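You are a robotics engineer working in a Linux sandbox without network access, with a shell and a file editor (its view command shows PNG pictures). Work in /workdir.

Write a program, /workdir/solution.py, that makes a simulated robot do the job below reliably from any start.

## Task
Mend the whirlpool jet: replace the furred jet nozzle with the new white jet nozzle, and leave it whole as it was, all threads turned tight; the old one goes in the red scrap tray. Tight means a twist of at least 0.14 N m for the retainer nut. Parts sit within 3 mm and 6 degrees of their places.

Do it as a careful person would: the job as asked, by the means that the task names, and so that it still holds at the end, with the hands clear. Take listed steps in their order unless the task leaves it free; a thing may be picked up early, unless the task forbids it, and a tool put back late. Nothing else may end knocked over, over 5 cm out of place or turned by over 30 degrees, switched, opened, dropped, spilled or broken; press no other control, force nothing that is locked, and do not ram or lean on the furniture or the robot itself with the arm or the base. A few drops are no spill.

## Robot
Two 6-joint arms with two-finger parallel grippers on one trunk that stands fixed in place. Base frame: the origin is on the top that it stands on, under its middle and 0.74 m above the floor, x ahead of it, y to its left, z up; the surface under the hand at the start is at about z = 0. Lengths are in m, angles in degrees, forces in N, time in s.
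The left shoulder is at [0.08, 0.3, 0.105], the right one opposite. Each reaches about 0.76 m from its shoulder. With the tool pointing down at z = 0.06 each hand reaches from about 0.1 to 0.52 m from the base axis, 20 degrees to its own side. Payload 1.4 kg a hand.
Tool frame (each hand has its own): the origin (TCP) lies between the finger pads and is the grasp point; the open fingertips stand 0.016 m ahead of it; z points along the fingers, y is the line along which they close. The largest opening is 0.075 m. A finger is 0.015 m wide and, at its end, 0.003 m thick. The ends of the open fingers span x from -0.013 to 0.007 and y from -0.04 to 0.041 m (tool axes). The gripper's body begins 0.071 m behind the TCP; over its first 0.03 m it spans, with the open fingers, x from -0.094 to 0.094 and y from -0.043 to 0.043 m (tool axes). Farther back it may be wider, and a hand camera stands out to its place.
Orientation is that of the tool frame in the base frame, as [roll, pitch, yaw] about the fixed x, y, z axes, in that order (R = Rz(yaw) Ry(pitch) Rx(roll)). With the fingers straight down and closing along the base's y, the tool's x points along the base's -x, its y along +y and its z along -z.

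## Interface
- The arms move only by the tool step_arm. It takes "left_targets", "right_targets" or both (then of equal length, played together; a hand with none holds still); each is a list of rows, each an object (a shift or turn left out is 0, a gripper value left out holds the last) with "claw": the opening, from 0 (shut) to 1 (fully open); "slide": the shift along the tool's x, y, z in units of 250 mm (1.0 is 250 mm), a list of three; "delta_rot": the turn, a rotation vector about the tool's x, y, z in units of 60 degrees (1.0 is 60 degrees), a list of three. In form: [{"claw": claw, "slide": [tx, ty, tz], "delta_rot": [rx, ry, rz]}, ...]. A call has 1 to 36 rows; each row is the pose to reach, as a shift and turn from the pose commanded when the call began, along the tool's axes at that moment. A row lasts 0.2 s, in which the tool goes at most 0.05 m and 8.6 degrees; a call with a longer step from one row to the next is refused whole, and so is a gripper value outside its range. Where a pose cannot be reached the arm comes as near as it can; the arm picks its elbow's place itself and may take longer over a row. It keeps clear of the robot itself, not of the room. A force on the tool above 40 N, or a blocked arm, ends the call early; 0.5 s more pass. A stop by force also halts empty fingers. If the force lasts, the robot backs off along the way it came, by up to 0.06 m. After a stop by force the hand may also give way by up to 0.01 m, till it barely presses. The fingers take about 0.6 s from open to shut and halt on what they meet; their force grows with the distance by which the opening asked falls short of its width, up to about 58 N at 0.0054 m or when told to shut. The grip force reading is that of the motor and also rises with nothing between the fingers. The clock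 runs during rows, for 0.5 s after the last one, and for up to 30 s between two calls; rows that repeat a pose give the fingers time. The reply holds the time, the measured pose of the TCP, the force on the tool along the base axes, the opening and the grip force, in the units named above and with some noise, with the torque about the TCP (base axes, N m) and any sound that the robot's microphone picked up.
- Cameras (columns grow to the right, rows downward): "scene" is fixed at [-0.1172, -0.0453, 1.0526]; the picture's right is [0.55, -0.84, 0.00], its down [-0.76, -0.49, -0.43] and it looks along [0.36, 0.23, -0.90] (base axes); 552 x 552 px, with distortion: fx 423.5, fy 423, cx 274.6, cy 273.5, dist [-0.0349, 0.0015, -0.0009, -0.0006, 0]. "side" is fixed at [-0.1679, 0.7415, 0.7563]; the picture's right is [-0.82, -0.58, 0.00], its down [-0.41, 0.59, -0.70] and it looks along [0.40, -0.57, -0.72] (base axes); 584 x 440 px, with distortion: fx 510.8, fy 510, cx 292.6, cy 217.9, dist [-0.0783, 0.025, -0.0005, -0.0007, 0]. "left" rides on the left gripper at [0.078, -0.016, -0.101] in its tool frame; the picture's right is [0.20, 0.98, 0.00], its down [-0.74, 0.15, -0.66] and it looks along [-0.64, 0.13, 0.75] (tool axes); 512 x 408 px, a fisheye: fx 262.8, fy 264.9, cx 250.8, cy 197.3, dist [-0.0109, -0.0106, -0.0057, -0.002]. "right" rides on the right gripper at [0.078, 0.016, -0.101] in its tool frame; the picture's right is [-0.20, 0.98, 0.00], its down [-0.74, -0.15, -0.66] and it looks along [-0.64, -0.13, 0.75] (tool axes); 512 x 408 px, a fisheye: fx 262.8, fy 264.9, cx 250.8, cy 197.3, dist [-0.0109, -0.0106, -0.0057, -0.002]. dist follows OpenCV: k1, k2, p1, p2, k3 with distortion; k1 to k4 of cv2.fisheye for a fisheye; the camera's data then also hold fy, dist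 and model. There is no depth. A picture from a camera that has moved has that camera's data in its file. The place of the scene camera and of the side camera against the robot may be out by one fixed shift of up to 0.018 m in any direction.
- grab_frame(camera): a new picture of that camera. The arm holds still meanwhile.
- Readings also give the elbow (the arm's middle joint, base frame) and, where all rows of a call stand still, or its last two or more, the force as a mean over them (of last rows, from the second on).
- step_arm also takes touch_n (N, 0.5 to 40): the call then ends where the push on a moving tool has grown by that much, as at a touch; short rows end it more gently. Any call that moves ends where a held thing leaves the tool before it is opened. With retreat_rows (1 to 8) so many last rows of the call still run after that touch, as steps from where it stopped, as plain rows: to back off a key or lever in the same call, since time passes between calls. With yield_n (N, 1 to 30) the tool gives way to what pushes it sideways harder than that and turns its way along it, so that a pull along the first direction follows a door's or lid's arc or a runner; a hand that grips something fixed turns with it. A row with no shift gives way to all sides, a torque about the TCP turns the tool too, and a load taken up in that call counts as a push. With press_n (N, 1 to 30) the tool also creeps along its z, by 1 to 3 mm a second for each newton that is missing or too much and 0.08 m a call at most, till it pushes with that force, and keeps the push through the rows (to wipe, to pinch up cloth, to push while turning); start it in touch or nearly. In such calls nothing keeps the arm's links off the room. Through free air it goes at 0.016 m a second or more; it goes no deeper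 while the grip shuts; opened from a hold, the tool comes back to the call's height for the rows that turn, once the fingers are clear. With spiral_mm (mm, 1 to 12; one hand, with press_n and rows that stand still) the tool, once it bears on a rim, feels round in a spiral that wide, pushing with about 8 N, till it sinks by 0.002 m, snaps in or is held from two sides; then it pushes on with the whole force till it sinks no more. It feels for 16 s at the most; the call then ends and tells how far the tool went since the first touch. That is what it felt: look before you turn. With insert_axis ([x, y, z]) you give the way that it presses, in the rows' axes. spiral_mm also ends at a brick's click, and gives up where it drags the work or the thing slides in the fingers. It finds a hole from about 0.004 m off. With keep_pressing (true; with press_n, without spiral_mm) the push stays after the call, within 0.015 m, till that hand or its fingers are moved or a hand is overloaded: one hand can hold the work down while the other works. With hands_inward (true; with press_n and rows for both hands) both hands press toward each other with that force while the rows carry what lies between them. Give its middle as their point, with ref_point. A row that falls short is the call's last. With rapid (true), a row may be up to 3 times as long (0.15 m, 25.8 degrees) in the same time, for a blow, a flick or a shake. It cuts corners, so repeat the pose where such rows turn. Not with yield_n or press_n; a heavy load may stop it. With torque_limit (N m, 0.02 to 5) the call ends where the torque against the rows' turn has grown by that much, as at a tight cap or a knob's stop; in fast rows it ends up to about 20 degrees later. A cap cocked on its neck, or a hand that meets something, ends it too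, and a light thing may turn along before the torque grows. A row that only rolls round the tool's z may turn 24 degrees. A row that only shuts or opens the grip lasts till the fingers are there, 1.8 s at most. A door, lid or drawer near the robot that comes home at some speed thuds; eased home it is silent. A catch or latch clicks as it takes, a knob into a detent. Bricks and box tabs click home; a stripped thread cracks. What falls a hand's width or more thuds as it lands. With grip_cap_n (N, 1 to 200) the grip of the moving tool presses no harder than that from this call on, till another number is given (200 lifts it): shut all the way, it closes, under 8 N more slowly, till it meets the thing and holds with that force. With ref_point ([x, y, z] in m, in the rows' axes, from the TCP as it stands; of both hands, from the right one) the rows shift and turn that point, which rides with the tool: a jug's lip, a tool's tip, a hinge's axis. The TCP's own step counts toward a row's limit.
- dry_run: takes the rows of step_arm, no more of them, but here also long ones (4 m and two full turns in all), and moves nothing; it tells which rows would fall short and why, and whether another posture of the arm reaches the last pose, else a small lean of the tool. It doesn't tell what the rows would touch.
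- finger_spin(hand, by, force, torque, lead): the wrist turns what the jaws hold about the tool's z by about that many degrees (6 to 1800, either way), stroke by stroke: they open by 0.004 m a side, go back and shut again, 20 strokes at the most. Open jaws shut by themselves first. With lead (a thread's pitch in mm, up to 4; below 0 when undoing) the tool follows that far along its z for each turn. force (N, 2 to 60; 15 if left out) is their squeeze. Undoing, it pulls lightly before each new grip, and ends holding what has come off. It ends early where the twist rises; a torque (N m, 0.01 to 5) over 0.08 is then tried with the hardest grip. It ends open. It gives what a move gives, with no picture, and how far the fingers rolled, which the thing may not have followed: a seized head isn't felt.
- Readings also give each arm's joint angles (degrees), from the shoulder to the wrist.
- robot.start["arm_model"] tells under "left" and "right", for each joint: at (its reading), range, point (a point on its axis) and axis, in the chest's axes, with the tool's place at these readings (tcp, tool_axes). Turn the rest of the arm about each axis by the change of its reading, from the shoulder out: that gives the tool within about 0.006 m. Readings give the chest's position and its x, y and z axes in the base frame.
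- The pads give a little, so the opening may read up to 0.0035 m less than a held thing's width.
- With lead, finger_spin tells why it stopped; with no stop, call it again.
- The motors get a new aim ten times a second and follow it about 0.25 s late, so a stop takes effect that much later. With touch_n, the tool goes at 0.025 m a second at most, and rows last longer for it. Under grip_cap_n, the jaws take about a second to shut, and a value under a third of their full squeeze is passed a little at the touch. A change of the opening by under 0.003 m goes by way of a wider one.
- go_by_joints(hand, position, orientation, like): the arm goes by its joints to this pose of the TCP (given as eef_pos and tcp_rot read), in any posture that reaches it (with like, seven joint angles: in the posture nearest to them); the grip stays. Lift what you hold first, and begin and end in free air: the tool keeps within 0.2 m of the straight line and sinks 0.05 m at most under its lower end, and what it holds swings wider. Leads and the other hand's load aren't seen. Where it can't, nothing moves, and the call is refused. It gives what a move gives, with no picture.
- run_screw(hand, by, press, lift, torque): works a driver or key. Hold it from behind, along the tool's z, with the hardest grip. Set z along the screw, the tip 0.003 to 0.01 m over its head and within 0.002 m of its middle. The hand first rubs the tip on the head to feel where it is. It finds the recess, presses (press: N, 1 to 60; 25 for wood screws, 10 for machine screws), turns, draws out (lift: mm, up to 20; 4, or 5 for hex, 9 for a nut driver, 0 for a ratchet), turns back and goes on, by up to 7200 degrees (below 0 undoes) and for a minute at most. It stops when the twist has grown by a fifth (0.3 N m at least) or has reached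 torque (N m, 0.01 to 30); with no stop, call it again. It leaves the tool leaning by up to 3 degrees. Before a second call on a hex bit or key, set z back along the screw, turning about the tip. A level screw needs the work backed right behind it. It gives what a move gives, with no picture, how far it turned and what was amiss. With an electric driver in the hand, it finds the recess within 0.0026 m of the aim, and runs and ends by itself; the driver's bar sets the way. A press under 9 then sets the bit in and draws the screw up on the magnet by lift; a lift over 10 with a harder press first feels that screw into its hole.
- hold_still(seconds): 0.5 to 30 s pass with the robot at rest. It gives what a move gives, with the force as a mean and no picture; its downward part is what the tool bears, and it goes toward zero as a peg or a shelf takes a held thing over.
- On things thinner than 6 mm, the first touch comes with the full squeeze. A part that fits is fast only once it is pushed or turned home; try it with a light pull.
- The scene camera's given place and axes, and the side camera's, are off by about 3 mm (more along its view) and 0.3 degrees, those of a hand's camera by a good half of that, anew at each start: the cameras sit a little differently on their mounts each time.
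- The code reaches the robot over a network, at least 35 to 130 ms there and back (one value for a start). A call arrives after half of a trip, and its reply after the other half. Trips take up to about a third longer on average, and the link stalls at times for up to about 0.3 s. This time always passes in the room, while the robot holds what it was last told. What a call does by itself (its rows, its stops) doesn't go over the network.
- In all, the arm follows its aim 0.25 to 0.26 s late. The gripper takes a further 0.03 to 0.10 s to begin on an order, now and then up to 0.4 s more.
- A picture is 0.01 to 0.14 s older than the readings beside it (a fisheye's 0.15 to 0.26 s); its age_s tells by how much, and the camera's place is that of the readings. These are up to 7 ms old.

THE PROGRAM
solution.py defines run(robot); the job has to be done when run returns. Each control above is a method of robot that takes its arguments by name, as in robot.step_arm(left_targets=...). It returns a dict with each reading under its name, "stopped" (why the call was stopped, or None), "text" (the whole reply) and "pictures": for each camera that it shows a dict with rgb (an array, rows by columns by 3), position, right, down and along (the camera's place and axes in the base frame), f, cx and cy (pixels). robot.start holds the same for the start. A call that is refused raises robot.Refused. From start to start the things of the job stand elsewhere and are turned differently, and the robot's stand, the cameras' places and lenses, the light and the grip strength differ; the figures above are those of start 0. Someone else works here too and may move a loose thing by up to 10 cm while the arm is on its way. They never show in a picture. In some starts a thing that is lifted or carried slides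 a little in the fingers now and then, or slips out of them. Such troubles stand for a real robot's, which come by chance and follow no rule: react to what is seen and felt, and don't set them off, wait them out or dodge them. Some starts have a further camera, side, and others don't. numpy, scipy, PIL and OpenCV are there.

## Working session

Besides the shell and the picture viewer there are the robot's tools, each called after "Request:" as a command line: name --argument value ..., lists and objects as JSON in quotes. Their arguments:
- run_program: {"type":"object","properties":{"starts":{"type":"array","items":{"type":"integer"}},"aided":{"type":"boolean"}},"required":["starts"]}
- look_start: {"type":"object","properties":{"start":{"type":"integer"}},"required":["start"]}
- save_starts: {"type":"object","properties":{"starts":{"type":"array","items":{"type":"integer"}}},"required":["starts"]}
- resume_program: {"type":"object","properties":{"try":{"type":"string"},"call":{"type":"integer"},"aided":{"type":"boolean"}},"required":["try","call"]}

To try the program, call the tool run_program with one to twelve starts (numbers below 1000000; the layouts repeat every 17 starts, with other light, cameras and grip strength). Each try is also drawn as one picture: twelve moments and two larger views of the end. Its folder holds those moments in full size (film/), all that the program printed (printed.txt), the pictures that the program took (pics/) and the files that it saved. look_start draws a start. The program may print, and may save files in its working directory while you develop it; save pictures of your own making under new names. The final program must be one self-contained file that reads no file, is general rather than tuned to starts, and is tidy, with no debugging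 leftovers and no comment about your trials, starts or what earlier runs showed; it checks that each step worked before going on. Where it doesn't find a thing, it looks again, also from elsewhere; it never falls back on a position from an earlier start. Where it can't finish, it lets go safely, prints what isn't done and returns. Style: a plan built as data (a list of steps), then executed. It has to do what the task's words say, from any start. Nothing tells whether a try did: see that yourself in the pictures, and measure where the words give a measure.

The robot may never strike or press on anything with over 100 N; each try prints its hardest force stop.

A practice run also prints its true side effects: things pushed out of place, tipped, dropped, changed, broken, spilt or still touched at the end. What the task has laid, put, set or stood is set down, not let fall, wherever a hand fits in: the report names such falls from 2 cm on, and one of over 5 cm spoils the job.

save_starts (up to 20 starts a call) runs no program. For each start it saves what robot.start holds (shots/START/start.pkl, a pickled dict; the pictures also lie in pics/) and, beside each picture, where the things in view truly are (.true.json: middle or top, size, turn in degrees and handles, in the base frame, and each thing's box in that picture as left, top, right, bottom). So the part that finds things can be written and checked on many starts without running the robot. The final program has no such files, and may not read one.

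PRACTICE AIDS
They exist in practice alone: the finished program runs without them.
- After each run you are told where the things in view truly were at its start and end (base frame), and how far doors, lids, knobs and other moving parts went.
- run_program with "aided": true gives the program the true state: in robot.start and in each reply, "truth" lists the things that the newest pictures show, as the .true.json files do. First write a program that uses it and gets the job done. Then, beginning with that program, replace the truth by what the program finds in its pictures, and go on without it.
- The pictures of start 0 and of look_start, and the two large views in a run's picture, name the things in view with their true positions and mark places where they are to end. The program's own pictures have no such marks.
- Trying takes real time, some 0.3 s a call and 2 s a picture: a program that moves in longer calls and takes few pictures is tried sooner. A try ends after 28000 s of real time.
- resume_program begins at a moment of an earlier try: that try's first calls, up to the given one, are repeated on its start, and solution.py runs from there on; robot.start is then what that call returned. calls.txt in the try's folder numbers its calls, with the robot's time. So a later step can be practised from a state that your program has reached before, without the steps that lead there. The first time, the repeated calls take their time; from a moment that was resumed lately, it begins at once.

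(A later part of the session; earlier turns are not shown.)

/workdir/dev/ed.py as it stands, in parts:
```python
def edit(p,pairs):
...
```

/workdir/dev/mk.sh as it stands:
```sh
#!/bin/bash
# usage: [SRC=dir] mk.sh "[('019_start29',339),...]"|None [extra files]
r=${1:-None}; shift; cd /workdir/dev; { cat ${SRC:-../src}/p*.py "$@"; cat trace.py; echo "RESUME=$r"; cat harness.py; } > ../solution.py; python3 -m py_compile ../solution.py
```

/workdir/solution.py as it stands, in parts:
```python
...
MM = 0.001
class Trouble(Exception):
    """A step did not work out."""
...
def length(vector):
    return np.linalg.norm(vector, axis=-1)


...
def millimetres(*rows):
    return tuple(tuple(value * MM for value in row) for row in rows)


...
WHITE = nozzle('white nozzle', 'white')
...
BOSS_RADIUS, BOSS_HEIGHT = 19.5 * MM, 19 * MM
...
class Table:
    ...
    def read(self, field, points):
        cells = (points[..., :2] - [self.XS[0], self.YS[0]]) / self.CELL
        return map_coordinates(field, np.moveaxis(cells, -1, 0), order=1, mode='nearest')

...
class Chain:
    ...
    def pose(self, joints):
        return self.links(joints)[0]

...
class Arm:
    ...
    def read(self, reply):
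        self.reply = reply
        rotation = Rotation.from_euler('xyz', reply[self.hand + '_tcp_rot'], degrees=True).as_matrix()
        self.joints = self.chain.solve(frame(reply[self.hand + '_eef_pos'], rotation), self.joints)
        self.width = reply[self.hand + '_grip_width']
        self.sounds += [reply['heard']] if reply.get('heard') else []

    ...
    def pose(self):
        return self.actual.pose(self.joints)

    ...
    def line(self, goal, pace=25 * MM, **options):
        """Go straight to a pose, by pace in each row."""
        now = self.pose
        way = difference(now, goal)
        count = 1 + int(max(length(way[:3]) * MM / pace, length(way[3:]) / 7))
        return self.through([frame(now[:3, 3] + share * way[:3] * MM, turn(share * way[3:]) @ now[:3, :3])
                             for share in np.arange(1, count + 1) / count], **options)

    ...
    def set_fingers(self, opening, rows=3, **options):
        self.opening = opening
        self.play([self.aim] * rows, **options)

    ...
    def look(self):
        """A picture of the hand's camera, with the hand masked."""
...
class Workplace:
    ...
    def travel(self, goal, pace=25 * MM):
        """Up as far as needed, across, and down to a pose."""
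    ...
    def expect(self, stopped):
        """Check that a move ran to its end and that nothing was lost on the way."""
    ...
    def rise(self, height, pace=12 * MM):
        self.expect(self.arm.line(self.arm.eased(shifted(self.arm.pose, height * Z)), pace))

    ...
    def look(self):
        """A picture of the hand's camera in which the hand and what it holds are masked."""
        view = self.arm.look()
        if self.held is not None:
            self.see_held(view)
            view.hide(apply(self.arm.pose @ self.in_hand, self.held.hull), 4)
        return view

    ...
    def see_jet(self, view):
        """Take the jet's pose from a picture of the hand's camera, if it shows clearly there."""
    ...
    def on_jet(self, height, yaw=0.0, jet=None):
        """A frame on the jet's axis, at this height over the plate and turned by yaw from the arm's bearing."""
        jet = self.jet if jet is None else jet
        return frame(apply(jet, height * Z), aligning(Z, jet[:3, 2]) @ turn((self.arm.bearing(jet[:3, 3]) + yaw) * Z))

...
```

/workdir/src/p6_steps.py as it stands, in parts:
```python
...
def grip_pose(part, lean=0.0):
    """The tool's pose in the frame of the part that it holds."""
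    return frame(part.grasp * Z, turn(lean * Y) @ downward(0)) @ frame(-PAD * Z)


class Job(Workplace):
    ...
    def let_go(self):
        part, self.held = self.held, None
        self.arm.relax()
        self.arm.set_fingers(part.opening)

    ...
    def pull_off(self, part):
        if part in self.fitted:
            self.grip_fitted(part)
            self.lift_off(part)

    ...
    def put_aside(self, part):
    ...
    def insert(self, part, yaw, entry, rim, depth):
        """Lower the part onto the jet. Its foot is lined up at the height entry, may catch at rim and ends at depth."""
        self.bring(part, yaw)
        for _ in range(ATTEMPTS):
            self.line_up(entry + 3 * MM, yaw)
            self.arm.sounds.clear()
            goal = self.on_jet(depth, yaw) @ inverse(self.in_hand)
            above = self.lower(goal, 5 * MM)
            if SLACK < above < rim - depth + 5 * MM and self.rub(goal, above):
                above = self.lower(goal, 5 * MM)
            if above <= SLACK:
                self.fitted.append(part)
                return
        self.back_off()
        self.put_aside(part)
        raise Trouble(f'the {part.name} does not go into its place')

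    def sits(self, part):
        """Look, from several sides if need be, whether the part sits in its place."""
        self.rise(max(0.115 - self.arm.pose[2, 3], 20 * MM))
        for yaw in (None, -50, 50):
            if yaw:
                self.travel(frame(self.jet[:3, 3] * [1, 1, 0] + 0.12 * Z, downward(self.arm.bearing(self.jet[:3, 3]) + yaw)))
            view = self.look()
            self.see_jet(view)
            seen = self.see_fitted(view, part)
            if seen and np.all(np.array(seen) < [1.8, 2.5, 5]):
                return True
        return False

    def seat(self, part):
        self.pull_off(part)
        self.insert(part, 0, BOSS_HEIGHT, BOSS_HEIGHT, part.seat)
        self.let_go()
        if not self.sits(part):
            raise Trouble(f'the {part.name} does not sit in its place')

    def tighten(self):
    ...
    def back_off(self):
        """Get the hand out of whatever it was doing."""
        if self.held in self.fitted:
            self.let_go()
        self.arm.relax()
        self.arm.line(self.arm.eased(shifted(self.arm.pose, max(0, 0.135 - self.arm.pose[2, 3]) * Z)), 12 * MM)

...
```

```bash
cd /workdir && cat src/p2_view.py src/p3_things.py
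```

```text
# ---------------------------------------------------------------- pictures

TABLE_WARMTH, TABLE_BRIGHTNESS = 0.195, 160


class View:
    """A picture with its camera's pose, its colour maps and a mask of what can be trusted in it."""

    DIRECTIONS = 12
    BATCH = 2000            # places that are tried at once

    def __init__(self, picture, pose=None):
        self.lens = picture
        self.rgb = np.asarray(picture['rgb'], np.float32)
        self.pose = self.given_pose(picture) if pose is None else pose
        self.clear = np.zeros(self.rgb.shape[:2], np.uint8)
        self.clear[3:-3, 3:-3] = 1
        if picture.get('model') == 'fisheye':
            rows, columns = np.indices(self.clear.shape)
            self.clear[np.hypot(columns - picture['cx'], rows - picture['cy']) > 0.93 * picture['f']] = 0
        self.maps = {}

    @staticmethod
    def given_pose(picture):
        axes = np.array([picture['right'], picture['down'], picture['along']]).T
        return frame(picture['position'], Rotation.from_matrix(axes).as_matrix())

    def copy(self):
        """The same picture with a mask of its own."""
        other = copy.copy(self)
        other.clear = self.clear.copy()
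        return other

    @property
    def eye(self):
        return self.pose[:3, 3]

    def project(self, points):
        x, y, z = np.moveaxis(apply(inverse(self.pose), points), -1, 0)
        lens, k = self.lens, self.lens.get('dist', np.zeros(5))
        if lens.get('model') == 'fisheye':
            radius = np.hypot(x, y) + 1e-12
            angle = np.arctan2(radius, z)
            square = np.minimum(angle, 1.2) ** 2
            gain = angle * (1 + square * (k[0] + square * (k[1] + square * (k[2] + square * k[3])))) / radius
            u, v = x * gain, y * gain
        else:
            a, b = x / np.maximum(z, 1e-3), y / np.maximum(z, 1e-3)
            square = np.minimum(a * a + b * b, 1.5)
            gain = 1 + square * (k[0] + square * (k[1] + square * k[4]))
            u = a * gain + 2 * k[2] * a * b + k[3] * (square + 2 * a * a)
            v = b * gain + 2 * k[3] * a * b + k[2] * (square + 2 * b * b)
        return np.stack([lens['f'] * u + lens['cx'], lens.get('fy', lens['f']) * v + lens['cy']], -1)

    def cells(self, pixels):
        rows, columns = self.clear.shape
        return (np.clip(np.rint(pixels[..., 1]), 0, rows - 1).astype(int),
                np.clip(np.rint(pixels[..., 0]), 0, columns - 1).astype(int))

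    def sees(self, points):
        return self.clear[self.cells(self.project(points))] > 0

    def overlooks(self, points, slant=1.3):
        """Does the camera look down on these points steeply enough?"""
        return length((points - self.eye)[..., :2]) < slant * self.eye[2]

    def hide(self, points, margin=3):
        """Mask the convex outline of these points."""
        hull = cv2.convexHull(np.clip(self.project(points), -5000, 5000).astype(np.int32))
        cv2.fillPoly(self.clear, [hull], 0)
        cv2.polylines(self.clear, [hull], True, 0, 2 * margin + 1)

    def mean(self, image, points, least=0.0):
        """Mean of a map over the visible ones among the points; 0 where too few are visible."""
        if points.ndim > 2 and len(points) > self.BATCH:
            return np.concatenate([self.mean(image, some, least) for some in batches(points, self.BATCH)])
        cells = self.cells(self.project(points))
        seen = self.clear[cells]
        return (image[cells] * seen).sum(-1) / np.maximum(seen.sum(-1), 1) * (seen.mean(-1) >= least)

    @cached_property
    def smooth(self):
        """The picture with less grain, exposed so that the bare table is always equally bright."""
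        smooth = cv2.GaussianBlur(self.rgb, (0, 0), 0.8)
        wood = self.wooden(smooth)
        return smooth * (TABLE_BRIGHTNESS / np.median(smooth[wood].mean(-1)) if wood.sum() > 500 else 1)

    @staticmethod
    def red_over_blue(rgb):
        return (rgb[..., 0] - rgb[..., 2]) / (rgb.sum(-1) + 30)

    def wooden(self, rgb):
        return (abs(self.red_over_blue(rgb) - TABLE_WARMTH) < 0.085) & (rgb[..., 0] > 140)

    @cached_property
    def warmth(self):
        """Bare wood is at 1 and colourless things are near 0."""
        warmth, wood = self.red_over_blue(self.smooth), self.wooden(self.smooth)
        return warmth / (np.median(warmth[wood]) if wood.sum() > 500 else TABLE_WARMTH)

    @cached_property
    def brightness(self):
        return self.smooth.mean(-1) / TABLE_BRIGHTNESS

    @cached_property
    def grey(self):
        return ramp(self.warmth, 0.8, 0.5)

    @cached_property
    def pale(self):
        return self.grey * ramp(self.brightness, 0.4, 0.62)

    @cached_property
    def white(self):
        return ramp(self.warmth, 1.05, 0.75) * ramp(self.brightness, 0.55, 0.8)

    @cached_property
    def red(self):
        red, green, blue = np.moveaxis(self.smooth, -1, 0)
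        return ramp((red - green - 1.5 * abs(green - blue)) / (red + green + 20), 0.1, 0.18)

    @cached_property
    def brown(self):
        return ramp(self.warmth, 1.25, 1.5) * (1 - self.red)

    @cached_property
    def wood(self):
        """Glare makes the table brighter and less warm in like measure."""
        return ramp(self.warmth * self.brightness, 0.55, 0.7) * ramp(self.warmth, 1.9, 1.7) * ramp(self.brightness, 0.6, 0.75)

    @cached_property
    def foreign(self):
        return 1 - self.wood

    def channels(self, kind):
        red, green, blue = np.moveaxis(self.smooth, -1, 0)
        return {'plate': [blue - 0.75 * red], 'any': [(red + green + blue) / 3, red - blue]}[kind]

    def edge_map(self, kind, slack):
        """For each direction, from 0 to 255: is there an edge within so many pixels? In shadow a fainter one counts."""
        if (kind, slack) not in self.maps:
            slopes = [np.gradient(channel) for channel in self.channels(kind)]
            total = np.sqrt(sum(down ** 2 + right ** 2 for down, right in slopes))
            faint = 6 * np.clip(cv2.GaussianBlur(self.brightness, (0, 0), 5), 0.2, 1) ** 0.6
            disc = cv2.getStructuringElement(cv2.MORPH_ELLIPSE, (2 * slack + 1,) * 2)
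            layers = []
            for angle in np.arange(self.DIRECTIONS) * np.pi / self.DIRECTIONS:
                across = np.sqrt(sum((right * np.cos(angle) + down * np.sin(angle)) ** 2 for down, right in slopes))
                layer = (across / (total + 1e-3)) ** 10 * total ** 2 / (total ** 2 + faint ** 2)
                layers.append(cv2.GaussianBlur(cv2.dilate(layer.astype(np.float32), disc), (0, 0), 0.6 * slack + 0.3))
            self.maps[kind, slack] = np.rint(255 * np.array(layers)).astype(np.uint8)
        return self.maps[kind, slack]

    def normals(self, points, tangents):
        pixels = self.project(points)
        along = unit(self.project(points + 1e-4 * tangents) - pixels)
        return pixels, np.stack([along[..., 1], -along[..., 0]], -1)

    def edge_scores(self, points, tangents, shifts, kind='any', slack=1):
        """How well an outline meets the picture's edges under each of the shifts."""
        normals = self.normals(points, tangents)[1]
        layers = np.rint(np.arctan2(normals[:, 1], normals[:, 0]) / np.pi * self.DIRECTIONS).astype(int) % self.DIRECTIONS
        scores = []
        for some in batches(shifts, self.BATCH // 4):
            cells = self.cells(self.project(points + some[:, None]))
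            scores.append(np.where(self.clear[cells], self.edge_map(kind, slack)[(layers, *cells)] / 255, 0.3).mean(-1))
        return np.concatenate(scores)

    def nearest_edges(self, points, tangents, reach, kind):
        """For each outline point: the edge next to it, the direction across, and how distinct it is."""
        pixels, normals = self.normals(points, tangents)
        steps = span(reach + 0.5, 0.125)
        probes = pixels[:, None] + normals[:, None] * steps[:, None]
        slope = np.sqrt(sum(
            (8 * np.gradient(map_coordinates(channel, [probes[..., 1], probes[..., 0]], mode='nearest'), axis=1)) ** 2
            for channel in self.channels(kind)))
        peak = (slope >= np.roll(slope, 1, 1)) & (slope >= np.roll(slope, -1, 1)) & (abs(steps) <= reach)
        best = np.argmax(peak * slope * np.exp(-0.5 * (steps / reach) ** 2), axis=1)
        each = np.arange(len(points))
        strength = (peak * slope)[each, best]
        return probes[each, best], normals, strength ** 2 / (strength ** 2 + 16)

    def fit(self, outline, pose, spread, kind='any', reaches=(4, 3, 2, 1.5)):
        """Fit a body's pose to the edges of the picture.

        outline(eye) gives the body's visible edges in its own frame; spread tells how far the pose may be off
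        along (mm) and about (degrees) the body's axes. Returns the pose and the share of its edges that were met.
        """
        def moved(change):
            return pose @ frame(change[:3] * MM, turn(change[3:]))

        def misses(change):
            off = np.sum((self.project(apply(moved(change), points)) - found) * normals, 1)
            return np.r_[off * np.sqrt(weights / (1 + (off / (0.25 * reach)) ** 2)), 0.7 * change / spread]

        change = np.zeros(6)
        for reach in reaches:
            now = moved(change)
            points, tangents = outline(apply(inverse(now), self.eye))
            seen = self.sees(apply(now, points))
            if seen.sum() < max(8, 0.3 * len(seen)):
                return pose, 0.0
            points, tangents = points[seen], tangents[seen]
            found, normals, weights = self.nearest_edges(apply(now, points), tangents @ now[:3, :3].T, reach, kind)
            change = least_squares(misses, change, method='lm', xtol=1e-4, ftol=1e-4).x
        off = np.sum((self.project(apply(moved(change), points)) - found) * normals, 1)
        return moved(change), float(np.mean(weights * (abs(off) < 0.7)))


# ---------------------------------------------------------------- the things of the job

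@dataclass(frozen=True)
class Part:
    """A round part. Its frame has the origin in the middle of its foot and z along its axis."""
    name: str
    walls: tuple        # (radius, from, to) of its cylinders
    rims: tuple         # (radius, height) of its sharp circular edges
    ball: tuple         # (radius, height) of its ball, if it has one
    face: tuple         # (radius, height) of a circle that shows its colour
    colour: str         # the colour map in which it stands out
    grasp: float        # height over its foot at which the pads hold it
    width: float        # across the place where it is held
    opening: float      # of the fingers on the way to it
    squeeze: float      # N
    seat: float         # height of its foot over the plate when it is in place

    @property
    def height(self):
        return max(top for _, _, top in self.walls)

    @property
    def radius(self):
        return max([wall[0] for wall in self.walls] + list(self.ball[:1]))

    def contains(self, points, margin=0.0):
        radius, z = length(points[..., :2]), points[..., 2]
        inside = np.zeros(z.shape, bool)
        for wall, low, high in self.walls:
            inside |= (radius < wall + margin) & (z > low - margin) & (z < high + margin)
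        if self.ball:
            inside |= (np.hypot(radius, z - self.ball[1]) < self.ball[0] + margin) & (z > -margin)
        return inside

    def outline(self, eye):
        """Points and tangents of the edges that show from the eye."""
        pieces = [circle(radius, height, int(radius / (0.45 * MM)) + 8) for radius, height in self.rims]
        for radius, low, high in self.walls:
            if length(eye[:2]) > 1.5 * radius:
                for side in (-1, 1):
                    edge = radius * turn((heading(eye) + side * np.degrees(np.arccos(radius / length(eye[:2])))) * Z) @ X
                    pieces.append(polyline(np.array([edge + low * Z, edge + high * Z]), 3 * MM))
        if self.ball:
            radius, middle = self.ball[0], self.ball[1] * Z
            ahead = radius ** 2 / length(eye - middle)
            points, tangents = circle(np.sqrt(radius ** 2 - ahead ** 2), ahead, 44)
            facing = frame(middle, aligning(Z, eye - middle))
            pieces.append((apply(facing, points), tangents @ facing[:3, :3].T))
        points, tangents = joined(pieces)
        rays = points[:, None] + unit(eye - points)[:, None] * np.arange(1, 45)[:, None] * 1.5 * MM
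        shown = ~self.contains(rays, -0.3 * MM).any(1) & (points[:, 2] > -1e-6)
        return points[shown], tangents[shown]

    @cached_property
    def hull(self):
        rings = [(radius, z) for radius, low, high in self.walls for z in (low, high)]
        if self.ball:
            radius, middle = self.ball
            rings += [(np.sqrt(radius ** 2 - (z - middle) ** 2), z) for z in np.linspace(0, middle + 0.8 * radius, 6)]
        return np.vstack([circle(radius, z, 24)[0] for radius, z in rings])


def millimetres(*rows):
    return tuple(tuple(value * MM for value in row) for row in rows)


def nozzle(name, colour):
    return Part(name, walls=millimetres((7.7, 19.5, 36)), rims=millimetres((7.7, 36), (4.5, 36)), ball=(13 * MM, 9 * MM),
                face=(8 * MM, 12 * MM), colour=colour, grasp=30 * MM, width=14 * MM, opening=32 * MM, squeeze=20,
                seat=9 * MM)


RING = Part('trim ring', walls=millimetres((28.3, 3.2, 34), (31.8, 0, 3.2)),
            rims=millimetres((28.3, 34), (12.1, 34), (31.8, 0)), ball=(), face=(20 * MM, 34 * MM), colour='foreign',
            grasp=16 * MM, width=55.7 * MM, opening=75 * MM, squeeze=30, seat=0.0)
NUT = Part('retainer nut', walls=millimetres((24.25, 0, 20.4)), rims=millimetres((24.25, 20.4), (10.7, 20.4), (24.25, 0)),
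           ball=(), face=(17 * MM, 20 * MM), colour='grey', grasp=10.5 * MM, width=47.5 * MM, opening=68 * MM, squeeze=30,
           seat=8 * MM)
FURRED = nozzle('furred nozzle', 'brown')
WHITE = nozzle('white nozzle', 'white')

PLATE_HALF, PLATE_TOP, PLATE_THICKNESS = np.array([50, 55.9]) * MM, 56 * MM, 3.5 * MM
BOARD_HALF, BOARD_TOP = np.array([51, 77]) * MM, 12 * MM
BOSS_RADIUS, BOSS_HEIGHT = 19.5 * MM, 19 * MM
TRAY_HALF, TRAY_RIM, TRAY_FLOOR = np.array([42.5, 60]) * MM, 26 * MM, 4 * MM


def plate_outline(eye):
    """The plate's border: of a side that faces the eye, the lower edge shows."""
    corners, pieces = rectangle(PLATE_HALF, 0), []
    for a, b in zip(corners[:-1], corners[1:]):
        facing = np.cross(b - a, Z) @ (eye - a) > 0
        pieces.append(polyline(np.array([a, b]) - facing * PLATE_THICKNESS * Z, 3.5 * MM))
    return joined(pieces)


@dataclass
class Block:
    """An upright prism on the table that the hand has to keep clear of."""
    pose: np.ndarray
    half: np.ndarray
    top: float
    rounding: float = 0.0

    @classmethod
    def round(cls, place, radius, top):
        return cls(frame(place), np.array([radius, radius]), top, radius)

    def distance(self, points):
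        beyond = abs(apply(inverse(self.pose), points)[..., :2]) - self.half + self.rounding
        aside = length(np.maximum(beyond, 0)) + np.minimum(beyond.max(-1), 0) - self.rounding
        over = points[..., 2] - self.top
        return np.hypot(np.maximum(aside, 0), np.maximum(over, 0)) + np.minimum(np.maximum(aside, over), 0)

    @property
    def hull(self):
        rim = circle(self.rounding, 0, 20)[0] if self.rounding else polyline(rectangle(self.half, 0), 5 * MM)[0]
        foot = apply(self.pose, rim) * [1, 1, 0]
        return np.vstack([foot, foot + self.top * Z])


class Table:
    """Where the table is bare and where something unknown stands on it, by the vote of several pictures."""

    CELL = 4 * MM
    XS, YS = np.arange(-0.1, 0.7, CELL), np.arange(-0.8, 0.8, CELL)

    def __init__(self, views):
        points = grid(self.XS, self.YS, [0.0]).reshape(len(self.XS), len(self.YS), 3)
        self.seen, self.bare = np.zeros((2, *points.shape[:2]))
        for view in views:
            cells = view.cells(view.project(points))
            visible = (view.clear[cells] > 0) & view.overlooks(points, 1.5)
            self.seen += visible
            self.bare += visible * view.wood[cells]
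        unknown = self.without_specks(self.bare < 0.45 * self.seen)
        unknown |= ~self.without_specks(~unknown, 7)
        self.to_unknown = self.distances(unknown)
        self.to_doubtful = self.distances(unknown | self.without_specks(self.seen == 0))
        self.to_beyond = self.distances(self.without_specks(unknown, 23))

    def side(self, y):
        """The y, outward from this one, beyond which the table does not go on."""
        rows, columns = (self.XS > 0.03) & (self.XS < 0.33), np.flatnonzero(self.YS / y > 1)[::-int(np.sign(y))]
        votes = np.where(self.seen > 0, 0.25 - self.bare / np.maximum(self.seen, 1), 0)[rows][:, columns].sum(0)
        return self.YS[columns[np.cumsum(votes - 0.01).argmax()]]

    @staticmethod
    def without_specks(mask, size=5):
        disc = cv2.getStructuringElement(cv2.MORPH_ELLIPSE, (size, size))
        return cv2.morphologyEx(mask.astype(np.uint8), cv2.MORPH_OPEN, disc) > 0

    def distances(self, mask):
        outside, inside = (cv2.distanceTransform(side.astype(np.uint8), cv2.DIST_L2, 5) for side in (~mask, mask))
        return np.minimum((outside - inside) * self.CELL, 1.0)

    def read(self, field, points):
        cells = (points[..., :2] - [self.XS[0], self.YS[0]]) / self.CELL
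        return map_coordinates(field, np.moveaxis(cells, -1, 0), order=1, mode='nearest')

    def distance(self, points):
        """To what is unknown, which is taken to be the taller the wider it is."""
        aside, over = self.read(self.to_unknown, points), points[..., 2] - 50 * MM
        return np.maximum(aside, np.minimum(over, (over + 3 * (aside + 20 * MM)) / 3.2))


# ---------------------------------------------------------------- finding things in pictures

def best_of(fits):
    return max(fits, key=lambda fit: fit[1])


def peaks(places, scores, least):
    """The three best places that are well apart, as far as they score this much."""
    found = []
    while len(found) < 3 and scores.max(initial=0) > least:
        found.append(places[scores.argmax()])
        scores = scores * (length(places - found[-1]) > 25 * MM)
    return found


def find_rectangle(view, image, half, height, places):
    """The level rectangle that the colour map fills best, and a score up to 1."""
    places = places * [1, 1, 0] + height * Z
    rough = (view.mean(image, places[:, None] + circle(0.85 * min(half), 0, 16)[0], 0.3)
             - view.mean(image, places[:, None] + circle(1.15 * length(half), 0, 16)[0]))
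    places = places[np.argsort(-rough)[:300]]
    inner, outer = (polyline(rectangle(half + margin, 0), 12 * MM)[0] for margin in (-7 * MM, 7 * MM))
    yaws = np.arange(-90, 90, 5)
    scores = np.array([view.mean(image, places[:, None] + inner @ turn(yaw * Z).T, 0.5)
                       * view.mean(1 - image, places[:, None] + outer @ turn(yaw * Z).T, 0.5) for yaw in yaws])
    rows, columns = np.nonzero(scores >= scores.max() - 0.02)
    near = length(places[columns] - places[scores.max(0).argmax()]) < 20 * MM
    yaw = np.degrees(np.angle(np.exp(2j * np.radians(yaws[rows[near]])).mean())) / 2
    pose = frame(places[columns[near]].mean(0), turn(yaw * Z))
    return pose, scores.max() * np.sqrt(view.sees(apply(pose, outer)).mean())


def in_tray(view, place):
    """Does red show all round this place?"""
    return view.mean(view.red, place + circle(24 * MM, 0, 24)[0], 0.25) > 0.7


def fit_plate(view, guess):
    """The plate's pose near a good guess, and the share of its border that was met."""
    shifts = grid(span(8 * MM, MM), span(8 * MM, MM), span(6 * MM, 3 * MM))
    points, tangents = plate_outline(apply(inverse(guess), view.eye))
    scores = view.edge_scores(apply(guess, points), tangents @ guess[:3, :3].T, shifts, 'plate', 2)
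    return view.fit(plate_outline, shifted(guess, shifts[scores.argmax()]), np.array([6, 6, 6, 3, 3, 3]), 'plate',
                    (7, 5, 3, 2, 1.5))


def find_plate(view, near):
    """The same from a poor guess; the plate is almost square, so both ways round are tried."""
    rough, _ = find_rectangle(view, view.pale, PLATE_HALF, PLATE_TOP, patch(near, 60 * MM, 3 * MM))
    fits = [fit_plate(view, rough @ frame(rotation=turn(yaw * Z))) for yaw in (0, 90)]
    return best_of(fit_plate(view, pose) for pose, _ in fits)


def fit_part(view, part, guess, reach, spread):
    """The part's pose within reach (along its own axes) of a guess, and the share of its edges that were met."""
    shifts = grid(*[span(extent, MM) for extent in reach]) @ guess[:3, :3].T
    points, tangents = part.outline(apply(inverse(guess), view.eye))
    scores = view.edge_scores(apply(guess, points), tangents @ guess[:3, :3].T, shifts)
    scores -= 0.02 * length(shifts) / length(np.array(reach))
    return view.fit(part.outline, shifted(guess, shifts[scores.argmax()]), np.array([*spread, 0.01]))


def part_scores(view, part, rotation, places, slack=1):
    """For each place of its foot, from 0 to 1: does the part stand there, turned like this?"""
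    colour = view.mean(getattr(view, part.colour), places[:, None] + circle(*part.face, 10)[0] @ rotation.T, 0.5)
    scores = np.zeros(len(places))
    colour = ramp(colour, 0.2, 0.7)
    likely = np.flatnonzero(colour > 0.3)
    tiles = np.floor(places[likely, :2] / (0.2 * view.eye[2])) @ [1, 1000]
    for tile in np.unique(tiles):
        some = likely[tiles == tile]
        pose = frame(places[some].mean(0), rotation)
        points, tangents = part.outline(apply(inverse(pose), view.eye))
        scores[some] = view.edge_scores(points @ rotation.T, tangents @ rotation.T, places[some], slack=slack)
    return scores * colour
```

```bash
cd /workdir && cat > /tmp/e.py <<'EOF'
exec(open('dev/ed.py').read())
edit('src/p6_steps.py',[
("""        self.back_off()
        self.put_aside(part)
        raise Trouble(f'the {part.name} does not go into its place')
""","""        self.back_off()
        self.put_aside(part)
        if self.fitted == [WHITE]:
            self.straighten(WHITE)
        raise Trouble(f'the {part.name} does not go into its place')
"""),
("""        self.rise(max(0.115 - self.arm.pose[2, 3], 20 * MM))
        for yaw in (None, -50, 50):
            if yaw:
""","""        self.rise(max(0.115 - self.arm.pose[2, 3], 20 * MM))
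        for yaw in (0, -50, 50):
            if yaw or length(self.arm.pose[:2, 3] - self.jet[:2, 3]) > 20 * MM:
"""),
("""    def seat(self, part):
        self.pull_off(part)
        self.insert(part, 0, BOSS_HEIGHT, BOSS_HEIGHT, part.seat)
        self.let_go()
        if not self.sits(part):
            raise Trouble(f'the {part.name} does not sit in its place')
""","""    def pinch(self, part, yaw):
        \"\"\"Close the fingers gently on a nozzle's stem, from below upward: that stands it up between them.\"\"\"
        arm = self.arm
        arm.opening = 66 * MM
        self.travel(self.on_jet(part.seat + part.height - part.grasp + 14 * MM, yaw) @ grip_pose(part))
        self.see_jet(self.look())
        for opening, low in millimetres((66, 9), (56, 7), (48, 4), (40, 1), (30, 0)):
            arm.opening = opening
            self.expect(arm.line(self.on_jet(part.seat - low, yaw) @ grip_pose(part), 6 * MM, free=False, grip_cap_n=10))
        arm.set_fingers(0.0, 5)
        arm.set_fingers(50 * MM)

    def straighten(self, part):
        \"\"\"Make sure that the nozzle stands upright in its socket.\"\"\"
        yaws = [45, -45, 90, 0]
        while not self.sits(part):
            if not yaws:
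                raise Trouble(f'the {part.name} does not sit in its place')
            self.pinch(part, yaws.pop(0))

    def seat(self, part):
        self.pull_off(part)
        self.insert(part, 0, BOSS_HEIGHT, BOSS_HEIGHT, part.seat)
        self.let_go()
        self.straighten(part)
"""),
])
EOF
python3 /tmp/e.py && dev/mk.sh None && cp -r src dev/src_036 && wc -l solution.py && cat dev/ev.py | head -50; cat dev/harness.py
```

```text
1818 solution.py
# ev.py RUNPREFIX : troubles, events and final truth of each try
import pickle,glob,sys,re,numpy as np
S={'white jet nozzle':'W','chrome trim ring':'R','furred jet nozzle':'F','retainer nut':'N','red scrap tray':'T'}
for d in sorted(glob.glob('/workdir/runs/%s_*'%sys.argv[1]),key=lambda s:int(s.split('start')[1])):
    try: c=pickle.load(open(d+'/calls.pkl','rb'))
    except Exception: print('##',d[14:],'no calls'); continue
    log=open(d+'/log.txt').read().split('\n'); last={}; ev=[]
    for i,(n,k,o) in enumerate(c):
        for t in o.get('truth',[]):
            if 'centre' in t and t['name'] in S:
                p=np.array(t['centre']); q=last.get(t['name'])
                if q is not None and np.linalg.norm(p-q[0])>0.012 and p[2]<0.03 and q[0][2]<0.03: ev.append('%s moved@%d'%(S[t['name']],i))
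                if t['tilt']>15 and (q is None or q[1]<=15): ev.append('%s tilt%d@%d'%(S[t['name']],t['tilt'],i))
                last[t['name']]=(p,t['tilt'])
    T=[o['t'] for _,_,o in c if 't' in o][-1]
    print('##',d[14:],'calls',len(c),'t%.0f'%T,'lower',' '.join('%.0f'%(1000*float(l.split('->')[1])) for l in log if ' lower ' in l),'|',' '.join(ev))
    for l in log:
        if re.match(r'\[\d+\] [a-z]',l) or 'Error' in l: print('    ',l[:150])
        elif re.search('leant|stopped in|out of reach',l): print('    ',l.split(']')[0]+']',re.sub(r'.*? w [\d.]+ ','',l)[:150]) if 'twist' not in l and 'torque' not in l else None

# ---- development harness ----
import pickle as _pk, sys as _sys, traceback as _tb
class _Rec:
    def __init__(s,robot,past):
        s.robot=robot; s.Refused=robot.Refused; s.past=past; s.calls=[past[0] if past else ('start',{},robot.start)]; s.start=s.calls[0][2]
    def __getattr__(s,name):
        def f(**kw):
            i=len(s.calls)
            if i<len(s.past):
                if s.past[i][0]!=name: raise RuntimeError('replay differs at %d: %s %s'%(i,name,s.past[i][0]))
                o=s.past[i][2]
            else: o=getattr(s.robot,name)(**kw)
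            s.calls.append((name,kw,o)); return o
        return f
_run=run
def run(robot):
    global REC
    past=[]
    for name,call in RESUME or []:
        past=_pk.load(open('/workdir/runs/%s/calls.pkl'%name,'rb'))[:call+1]
        if np.abs(np.array(past[-1][2].get('left_eef_pos',9))-robot.start['left_eef_pos']).max()<0.002 and abs(past[-1][2]['t']-robot.start['t'])<3: break
    else:
        if RESUME: raise RuntimeError('no record fits')
    REC=r=_Rec(robot,past); out=_sys.stdout; f=open('log.txt','w',buffering=1)
    class W:
        new=True
        def write(s,t):
            if s.new and t: f.write('[%d] '%(len(r.calls)-1))
            f.write(t); s.new=t.endswith('\n')
        def flush(s): pass
    _sys.stdout=W()
    try: _run(r)
    except Exception: _tb.print_exc(file=f); _tb.print_exc(limit=-2,file=out)
    finally:
        _sys.stdout=out; f.close(); _pk.dump(r.calls,open('calls.pkl','wb'))
```

Request:
run_program --starts '[60,61,62,63,64,65,66,67]' --aided true

```text
start 60: the program ran to its end; ended at 631 s after 508 calls; force stops 0; side effects: none; picture: runs/036_start60/film.png
truly, at the start (base frame, m): white jet nozzle middle [0.141, 0.162, 0.018], turned -163.0 degrees; chrome trim ring middle [0.23, 0.187, 0.073], turned -90.0 degrees; furred jet nozzle middle [0.23, 0.187, 0.083], turned -90.0 degrees; jet scrap top [0.192, 0.364, 0.004], turned -86.0 degrees; drain leaflet middle [0.544, -0.343, 0.133], turned -90.0 degrees; green mosaic tile middle [0.388, -0.188, 0.006], turned -88.0 degrees; jet leaflet middle [0.505, 0.18, 0.133], turned -84.0 degrees; white mosaic tile middle [0.308, -0.188, 0.006], turned -87.0 degrees; drain cover middle [0.36, -0.433, 0.004], turned -90.0 degrees; blue mosaic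 tile middle [0.388, -0.103, 0.006], turned -92.0 degrees; green mosaic tile middle [0.228, -0.188, 0.006], turned -95.0 degrees; blue mosaic tile middle [0.308, -0.103, 0.006], turned -86.0 degrees; red scrap tray middle [0.192, 0.364, 0.013], turned -86.0 degrees; spacer block middle [0.145, -0.303, 0.007], turned 0.0 degrees; white mosaic tile middle [0.228, -0.103, 0.006], turned -93.0 degrees; spacer block middle [0.145, -0.203, 0.007], turned 0.0 degrees
truly, at the end (base frame, m): white jet nozzle middle [0.23, 0.187, 0.083], turned -120.0 degrees; retainer nut middle [0.23, 0.187, 0.074], turned -24.0 degrees; chrome trim ring middle [0.23, 0.187, 0.073], turned -90.0 degrees; furred jet nozzle middle [0.189, 0.364, 0.022], turned -82.0 degrees; jet scrap top [0.192, 0.364, 0.004], turned -86.0 degrees; drain leaflet middle [0.544, -0.343, 0.133], turned -90.0 degrees; green mosaic tile middle [0.388, -0.188, 0.006], turned -88.0 degrees; white mosaic tile middle [0.308, -0.188, 0.006], turned -87.0 degrees; drain cover middle [0.36, -0.433, 0.004], turned -90.0 degrees; blue mosaic tile middle [0.388, -0.103, 0.006], turned -92.0 degrees; green mosaic tile middle [0.228, -0.188, 0.006], turned -95.0 degrees; red scrap tray middle [0.192, 0.364, 0.013], turned -86.0 degrees; blue mosaic tile middle [0.308, -0.103, 0.006], turned -86.0 degrees; spacer block middle [0.145, -0.303, 0.007], turned 0.0 degrees; jet leaflet middle [0.505, 0.18, 0.133], turned -84.0 degrees; white mosaic tile middle [0.228, -0.103, 0.006], turned -93.0 degrees

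start 61: the program ran to its end; ended at 632 s after 498 calls; force stops 0; side effects: none; picture: runs/036_start61/film.png
truly, at the start (base frame, m): white jet nozzle middle [0.193, 0.018, 0.018], turned -137.0 degrees; chrome trim ring middle [0.28, 0.137, 0.073], turned -90.0 degrees; furred jet nozzle middle [0.28, 0.137, 0.083], turned -90.0 degrees; jet scrap top [0.241, 0.311, 0.004], turned -95.0 degrees; white mosaic tile middle [0.358, -0.238, 0.006], turned -87.0 degrees; green mosaic tile middle [0.438, -0.238, 0.006], turned -88.0 degrees; green mosaic tile middle [0.278, -0.238, 0.006], turned -95.0 degrees; red scrap tray middle [0.241, 0.311, 0.013], turned -95.0 degrees; blue mosaic tile middle [0.358, -0.153, 0.006], turned -86.0 degrees; blue mosaic tile middle [0.438, -0.153, 0.006], turned -92.0 degrees; drain leaflet middle [0.594, -0.393, 0.133], turned -90.0 degrees; white mosaic tile middle [0.278, -0.153, 0.006], turned -93.0 degrees; jet leaflet middle [0.557, 0.129, 0.133], turned -99.0 degrees; drain cover middle [0.41, -0.483, 0.004], turned -90.0 degrees; spacer block middle [0.195, -0.253, 0.007], turned 0.0 degrees; spacer block middle [0.195, -0.353, 0.007], turned 0.0 degrees
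truly, at the end (base frame, m): white jet nozzle middle [0.28, 0.137, 0.083], turned -110.0 degrees; retainer nut middle [0.28, 0.137, 0.074], turned -33.0 degrees; chrome trim ring middle [0.28, 0.137, 0.073], turned -87.0 degrees; furred jet nozzle middle [0.239, 0.308, 0.022], turned -55.0 degrees; jet scrap top [0.241, 0.311, 0.004], turned -95.0 degrees; white mosaic tile middle [0.358, -0.238, 0.006], turned -87.0 degrees; green mosaic tile middle [0.438, -0.238, 0.006], turned -88.0 degrees; green mosaic tile middle [0.278, -0.238, 0.006], turned -95.0 degrees; blue mosaic tile middle [0.358, -0.153, 0.006], turned -86.0 degrees; blue mosaic tile middle [0.438, -0.153, 0.006], turned -92.0 degrees; drain leaflet middle [0.594, -0.393, 0.133], turned -90.0 degrees; white mosaic tile middle [0.278, -0.153, 0.006], turned -93.0 degrees; drain cover middle [0.41, -0.483, 0.004], turned -90.0 degrees; red scrap tray middle [0.241, 0.311, 0.013], turned -95.0 degrees; spacer block middle [0.195, -0.253, 0.007], turned 0.0 degrees; spacer block middle [0.195, -0.353, 0.007], turned 0.0 degrees

start 62: the program ran to its end; ended at 1141 s after 959 calls; force stops 0; side effects: none; picture: runs/036_start62/film.png
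truly, at the start (base frame, m): white jet nozzle middle [0.165, 0.381, 0.018], turned -139.0 degrees; retainer nut middle [0.28, 0.337, 0.074], turned -90.0 degrees; chrome trim ring middle [0.28, 0.337, 0.073], turned -90.0 degrees; furred jet nozzle middle [0.28, 0.337, 0.083], turned -90.0 degrees; jet scrap top [0.2, 0.5, 0.004], turned -79.0 degrees; drain cover middle [0.41, -0.283, 0.004], turned -90.0 degrees; jet leaflet middle [0.582, 0.311, 0.133], turned -86.0 degrees; drain leaflet middle [0.594, -0.193, 0.133], turned -90.0 degrees; spacer block middle [0.195, -0.153, 0.007], turned 0.0 degrees; blue mosaic tile middle [0.358, 0.047, 0.006], turned -86.0 degrees; blue mosaic tile middle [0.438, 0.047, 0.006], turned -92.0 degrees; green mosaic tile middle [0.438, -0.038, 0.006], turned -88.0 degrees; white mosaic tile middle [0.358, -0.038, 0.006], turned -87.0 degrees; white mosaic tile middle [0.278, 0.047, 0.006], turned -93.0 degrees; red scrap tray middle [0.2, 0.5, 0.013], turned -79.0 degrees; green mosaic tile middle [0.278, -0.038, 0.006], turned -95.0 degrees
truly, at the end (base frame, m): seat ring middle [0.28, 0.336, 0.061], turned -90.0 degrees; white jet nozzle middle [0.308, 0.377, 0.067], turned -143.0 degrees; retainer nut middle [0.28, 0.337, 0.074], turned -41.0 degrees; chrome trim ring middle [0.28, 0.337, 0.073], turned -91.0 degrees; furred jet nozzle middle [0.183, 0.493, 0.022], turned -153.0 degrees; jet scrap top [0.2, 0.5, 0.004], turned -79.0 degrees; drain cover middle [0.41, -0.283, 0.004], turned -90.0 degrees; drain leaflet middle [0.594, -0.193, 0.133], turned -90.0 degrees; red scrap tray middle [0.2, 0.5, 0.013], turned -79.0 degrees; spacer block middle [0.195, -0.153, 0.007], turned 0.0 degrees; green mosaic tile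 middle [0.438, -0.038, 0.006], turned -88.0 degrees; white mosaic tile middle [0.358, -0.038, 0.006], turned -87.0 degrees; jet leaflet middle [0.582, 0.311, 0.133], turned -86.0 degrees; green mosaic tile middle [0.278, -0.038, 0.006], turned -95.0 degrees; white mosaic tile middle [0.278, 0.047, 0.006], turned -93.0 degrees; hair basket middle [0.2, 0.047, 0.023], turned -90.0 degrees

start 63: the program ran to its end; ended at 706 s after 592 calls; force stops 0; side effects: none; picture: runs/036_start63/film.png
truly, at the start (base frame, m): white jet nozzle middle [0.194, -0.006, 0.018], turned 42.0 degrees; retainer nut middle [0.23, 0.187, 0.074], turned -90.0 degrees; chrome trim ring middle [0.23, 0.187, 0.073], turned -90.0 degrees; furred jet nozzle middle [0.23, 0.187, 0.083], turned -90.0 degrees; jet scrap top [0.24, 0.34, 0.004], turned -101.0 degrees; red scrap tray middle [0.24, 0.34, 0.013], turned -101.0 degrees; drain leaflet middle [0.544, -0.343, 0.133], turned -90.0 degrees; green mosaic tile middle [0.388, -0.188, 0.006], turned -88.0 degrees; white mosaic tile middle [0.308, -0.188, 0.006], turned -87.0 degrees; drain cover middle [0.36, -0.433, 0.004], turned -90.0 degrees; jet leaflet middle [0.492, 0.183, 0.133], turned -83.0 degrees; blue mosaic tile middle [0.388, -0.103, 0.006], turned -92.0 degrees; green mosaic tile middle [0.228, -0.188, 0.006], turned -95.0 degrees; blue mosaic tile middle [0.308, -0.103, 0.006], turned -86.0 degrees; spacer block middle [0.145, -0.303, 0.007], turned 0.0 degrees; white mosaic tile middle [0.228, -0.103, 0.006], turned -93.0 degrees
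truly, at the end (base frame, m): white jet nozzle middle [0.23, 0.187, 0.083], turned 75.0 degrees; retainer nut middle [0.23, 0.187, 0.074], turned 129.0 degrees; chrome trim ring middle [0.23, 0.187, 0.073], turned -89.0 degrees; furred jet nozzle middle [0.241, 0.338, 0.022], turned -35.0 degrees; jet scrap top [0.24, 0.34, 0.004], turned -101.0 degrees; drain leaflet middle [0.544, -0.343, 0.133], turned -90.0 degrees; green mosaic tile middle [0.388, -0.188, 0.006], turned -88.0 degrees; white mosaic tile middle [0.308, -0.188, 0.006], turned -87.0 degrees; drain cover middle [0.36, -0.433, 0.004], turned -90.0 degrees; red scrap tray middle [0.24, 0.34, 0.013], turned -101.0 degrees; blue mosaic tile middle [0.388, -0.103, 0.006], turned -92.0 degrees; green mosaic tile middle [0.228, -0.188, 0.006], turned -95.0 degrees; blue mosaic tile middle [0.308, -0.103, 0.006], turned -86.0 degrees; jet leaflet middle [0.492, 0.183, 0.133], turned -83.0 degrees; spacer block middle [0.145, -0.303, 0.007], turned 0.0 degrees; white mosaic tile middle [0.228, -0.103, 0.006], turned -93.0 degrees

start 64: the program ran to its end; ended at 344 s after 274 calls; force stops 0; side effects: none; picture: runs/036_start64/film.png
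truly, at the start (base frame, m): white jet nozzle middle [0.145, 0.164, 0.018], turned -60.0 degrees; retainer nut middle [0.23, 0.287, 0.074], turned -90.0 degrees; chrome trim ring middle [0.23, 0.287, 0.073], turned -90.0 degrees; furred jet nozzle middle [0.23, 0.287, 0.083], turned -90.0 degrees; jet scrap top [0.171, 0.446, 0.004], turned -97.0 degrees; drain cover middle [0.36, -0.333, 0.004], turned -90.0 degrees; drain leaflet middle [0.544, -0.243, 0.133], turned -90.0 degrees; jet leaflet middle [0.468, 0.277, 0.133], turned -92.0 degrees; red scrap tray middle [0.171, 0.446, 0.013], turned -97.0 degrees; green mosaic tile middle [0.388, -0.088, 0.006], turned -88.0 degrees; white mosaic tile middle [0.308, -0.088, 0.006], turned -87.0 degrees; green mosaic tile middle [0.228, -0.088, 0.006], turned -95.0 degrees; spacer block middle [0.145, -0.203, 0.007], turned 0.0 degrees; blue mosaic tile middle [0.388, -0.003, 0.006], turned -92.0 degrees; blue mosaic tile middle [0.308, -0.003, 0.006], turned -86.0 degrees; white mosaic tile middle [0.228, -0.003, 0.006], turned -93.0 degrees
truly, at the end (base frame, m): white jet nozzle middle [0.145, 0.164, 0.018], turned -60.0 degrees; retainer nut middle [0.269, 0.477, 0.011], turned -111.0 degrees; chrome trim ring middle [0.23, 0.134, 0.017], turned -130.0 degrees; furred jet nozzle middle [0.23, 0.287, 0.083], turned -90.0 degrees; jet scrap top [0.171, 0.446, 0.004], turned -97.0 degrees; drain cover middle [0.36, -0.333, 0.004], turned -90.0 degrees; drain leaflet middle [0.544, -0.243, 0.133], turned -90.0 degrees; red scrap tray middle [0.171, 0.446, 0.013], turned -97.0 degrees; green mosaic tile middle [0.388, -0.088, 0.006], turned -88.0 degrees; jet leaflet middle [0.468, 0.277, 0.133], turned -92.0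 degrees; white mosaic tile middle [0.308, -0.088, 0.006], turned -87.0 degrees; green mosaic tile middle [0.228, -0.088, 0.006], turned -95.0 degrees; spacer block middle [0.145, -0.203, 0.007], turned 0.0 degrees; blue mosaic tile middle [0.388, -0.003, 0.006], turned -92.0 degrees; blue mosaic tile middle [0.308, -0.003, 0.006], turned -86.0 degrees; spacer block middle [0.145, -0.103, 0.007], turned 0.0 degrees

start 65: the program ran to its end; ended at 644 s after 522 calls; force stops 0; side effects: none; picture: runs/036_start65/film.png
truly, at the start (base frame, m): white jet nozzle middle [0.149, 0.02, 0.018], turned 107.0 degrees; retainer nut middle [0.28, 0.137, 0.074], turned -90.0 degrees; chrome trim ring middle [0.28, 0.137, 0.073], turned -90.0 degrees; furred jet nozzle middle [0.28, 0.137, 0.083], turned -90.0 degrees; jet scrap top [0.243, 0.308, 0.004], turned -78.0 degrees; white mosaic tile middle [0.358, -0.238, 0.006], turned -87.0 degrees; green mosaic tile middle [0.438, -0.238, 0.006], turned -88.0 degrees; green mosaic tile middle [0.278, -0.238, 0.006], turned -95.0 degrees; blue mosaic tile middle [0.358, -0.153, 0.006], turned -86.0 degrees; blue mosaic tile middle [0.438, -0.153, 0.006], turned -92.0 degrees; red scrap tray middle [0.243, 0.308, 0.013], turned -78.0 degrees; drain leaflet middle [0.594, -0.393, 0.133], turned -90.0 degrees; white mosaic tile middle [0.278, -0.153, 0.006], turned -93.0 degrees; drain cover middle [0.41, -0.483, 0.004], turned -90.0 degrees; jet leaflet middle [0.526, 0.098, 0.133], turned -89.0 degrees; spacer block middle [0.195, -0.253, 0.007], turned 0.0 degrees
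truly, at the end (base frame, m): white jet nozzle middle [0.28, 0.137, 0.083], turned 142.0 degrees; retainer nut middle [0.28, 0.137, 0.074], turned -20.0 degrees; chrome trim ring middle [0.28, 0.137, 0.073], turned -101.0 degrees; furred jet nozzle middle [0.248, 0.306, 0.022], turned -50.0 degrees; jet scrap top [0.243, 0.308, 0.004], turned -78.0 degrees; white mosaic tile middle [0.358, -0.238, 0.006], turned -87.0 degrees; green mosaic tile middle [0.438, -0.238, 0.006], turned -88.0 degrees; green mosaic tile middle [0.278, -0.238, 0.006], turned -95.0 degrees; blue mosaic tile middle [0.358, -0.153, 0.006], turned -86.0 degrees; blue mosaic tile middle [0.438, -0.153, 0.006], turned -92.0 degrees; drain leaflet middle [0.594, -0.393, 0.133], turned -90.0 degrees; white mosaic tile middle [0.278, -0.153, 0.006], turned -93.0 degrees; drain cover middle [0.41, -0.483, 0.004], turned -90.0 degrees; red scrap tray middle [0.243, 0.308, 0.013], turned -78.0 degrees; spacer block middle [0.195, -0.253, 0.007], turned 0.0 degrees; spacer block middle [0.195, -0.353, 0.007], turned 0.0 degrees

start 66: the program ran to its end; ended at 589 s after 467 calls; force stops 0; side effects: none; picture: runs/036_start66/film.png
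truly, at the start (base frame, m): white jet nozzle middle [0.265, 0.009, 0.018], turned 176.0 degrees; chrome trim ring middle [0.28, 0.137, 0.073], turned -90.0 degrees; furred jet nozzle middle [0.28, 0.137, 0.083], turned -90.0 degrees; jet scrap top [0.235, 0.286, 0.004], turned -59.0 degrees; white mosaic tile middle [0.358, -0.238, 0.006], turned -87.0 degrees; green mosaic tile middle [0.438, -0.238, 0.006], turned -88.0 degrees; green mosaic tile middle [0.278, -0.238, 0.006], turned -95.0 degrees; blue mosaic tile middle [0.358, -0.153, 0.006], turned -86.0 degrees; blue mosaic tile middle [0.438, -0.153, 0.006], turned -92.0 degrees; jet leaflet middle [0.515, 0.136, 0.133], turned -88.0 degrees; red scrap tray middle [0.235, 0.286, 0.013], turned -59.0 degrees; drain leaflet middle [0.594, -0.393, 0.133], turned -90.0 degrees; white mosaic tile middle [0.278, -0.153, 0.006], turned -93.0 degrees; drain cover middle [0.41, -0.483, 0.004], turned -90.0 degrees; spacer block middle [0.195, -0.253, 0.007], turned 0.0 degrees; spacer block middle [0.195, -0.353, 0.007], turned 0.0 degrees
truly, at the end (base frame, m): white jet nozzle middle [0.281, 0.137, 0.083], turned -155.0 degrees; retainer nut middle [0.28, 0.137, 0.074], turned -21.0 degrees; chrome trim ring middle [0.28, 0.137, 0.073], turned -81.0 degrees; furred jet nozzle middle [0.235, 0.286, 0.022], turned -57.0 degrees; jet scrap top [0.235, 0.286, 0.004], turned -59.0 degrees; white mosaic tile middle [0.358, -0.238, 0.006], turned -87.0 degrees; green mosaic tile middle [0.438, -0.238, 0.006], turned -88.0 degrees; green mosaic tile middle [0.278, -0.238, 0.006], turned -95.0 degrees; blue mosaic tile middle [0.358, -0.153, 0.006], turned -86.0 degrees; blue mosaic tile middle [0.438, -0.153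, 0.006], turned -92.0 degrees; red scrap tray middle [0.235, 0.286, 0.013], turned -59.0 degrees; drain leaflet middle [0.594, -0.393, 0.133], turned -90.0 degrees; white mosaic tile middle [0.278, -0.153, 0.006], turned -93.0 degrees; drain cover middle [0.41, -0.483, 0.004], turned -90.0 degrees; spacer block middle [0.195, -0.253, 0.007], turned 0.0 degrees; spacer block middle [0.195, -0.353, 0.007], turned 0.0 degrees

start 67: the program ran to its end; ended at 657 s after 510 calls; force stops 0; side effects: none; picture: runs/036_start67/film.png
truly, at the start (base frame, m): white jet nozzle middle [0.205, 0.165, 0.018], turned 177.0 degrees; chrome trim ring middle [0.28, 0.137, 0.073], turned -90.0 degrees; furred jet nozzle middle [0.28, 0.137, 0.083], turned -90.0 degrees; jet scrap top [0.093, 0.137, 0.004], turned -19.0 degrees; green mosaic tile middle [0.438, -0.238, 0.006], turned -88.0 degrees; white mosaic tile middle [0.358, -0.238, 0.006], turned -87.0 degrees; green mosaic tile middle [0.278, -0.238, 0.006], turned -95.0 degrees; blue mosaic tile middle [0.438, -0.153, 0.006], turned -92.0 degrees; blue mosaic tile middle [0.358, -0.153, 0.006], turned -86.0 degrees; drain leaflet middle [0.594, -0.393, 0.133], turned -90.0 degrees; white mosaic tile middle [0.278, -0.153, 0.006], turned -93.0 degrees; drain cover middle [0.41, -0.483, 0.004], turned -90.0 degrees; spacer block middle [0.195, -0.253, 0.007], turned 0.0 degrees; jet leaflet middle [0.572, 0.122, 0.133], turned -90.0 degrees; spacer block middle [0.195, -0.353, 0.007], turned 0.0 degrees; hair basket middle [0.2, -0.153, 0.023], turned -90.0 degrees
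truly, at the end (base frame, m): white jet nozzle middle [0.28, 0.137, 0.083], turned -101.0 degrees; retainer nut middle [0.28, 0.137, 0.074], turned -20.0 degrees; chrome trim ring middle [0.28, 0.137, 0.073], turned -90.0 degrees; furred jet nozzle middle [0.096, 0.141, 0.022], turned -131.0 degrees; jet scrap top [0.093, 0.137, 0.004], turned -19.0 degrees; green mosaic tile middle [0.438, -0.238, 0.006], turned -88.0 degrees; white mosaic tile middle [0.358, -0.238, 0.006], turned -87.0 degrees; green mosaic tile middle [0.278, -0.238, 0.006], turned -95.0 degrees; blue mosaic tile middle [0.438, -0.153, 0.006], turned -92.0 degrees; blue mosaic tile middle [0.358, -0.153, 0.006], turned -86.0 degrees; drain leaflet middle [0.594, -0.393, 0.133], turned -90.0 degrees; white mosaic tile middle [0.278, -0.153, 0.006], turned -93.0 degrees; drain cover middle [0.41, -0.483, 0.004], turned -90.0 degrees; red scrap tray middle [0.093, 0.137, 0.013], turned -19.0 degrees; spacer block middle [0.195, -0.253, 0.007], turned 0.0 degrees; spacer block middle [0.195, -0.353, 0.007], turned 0.0 degrees
```

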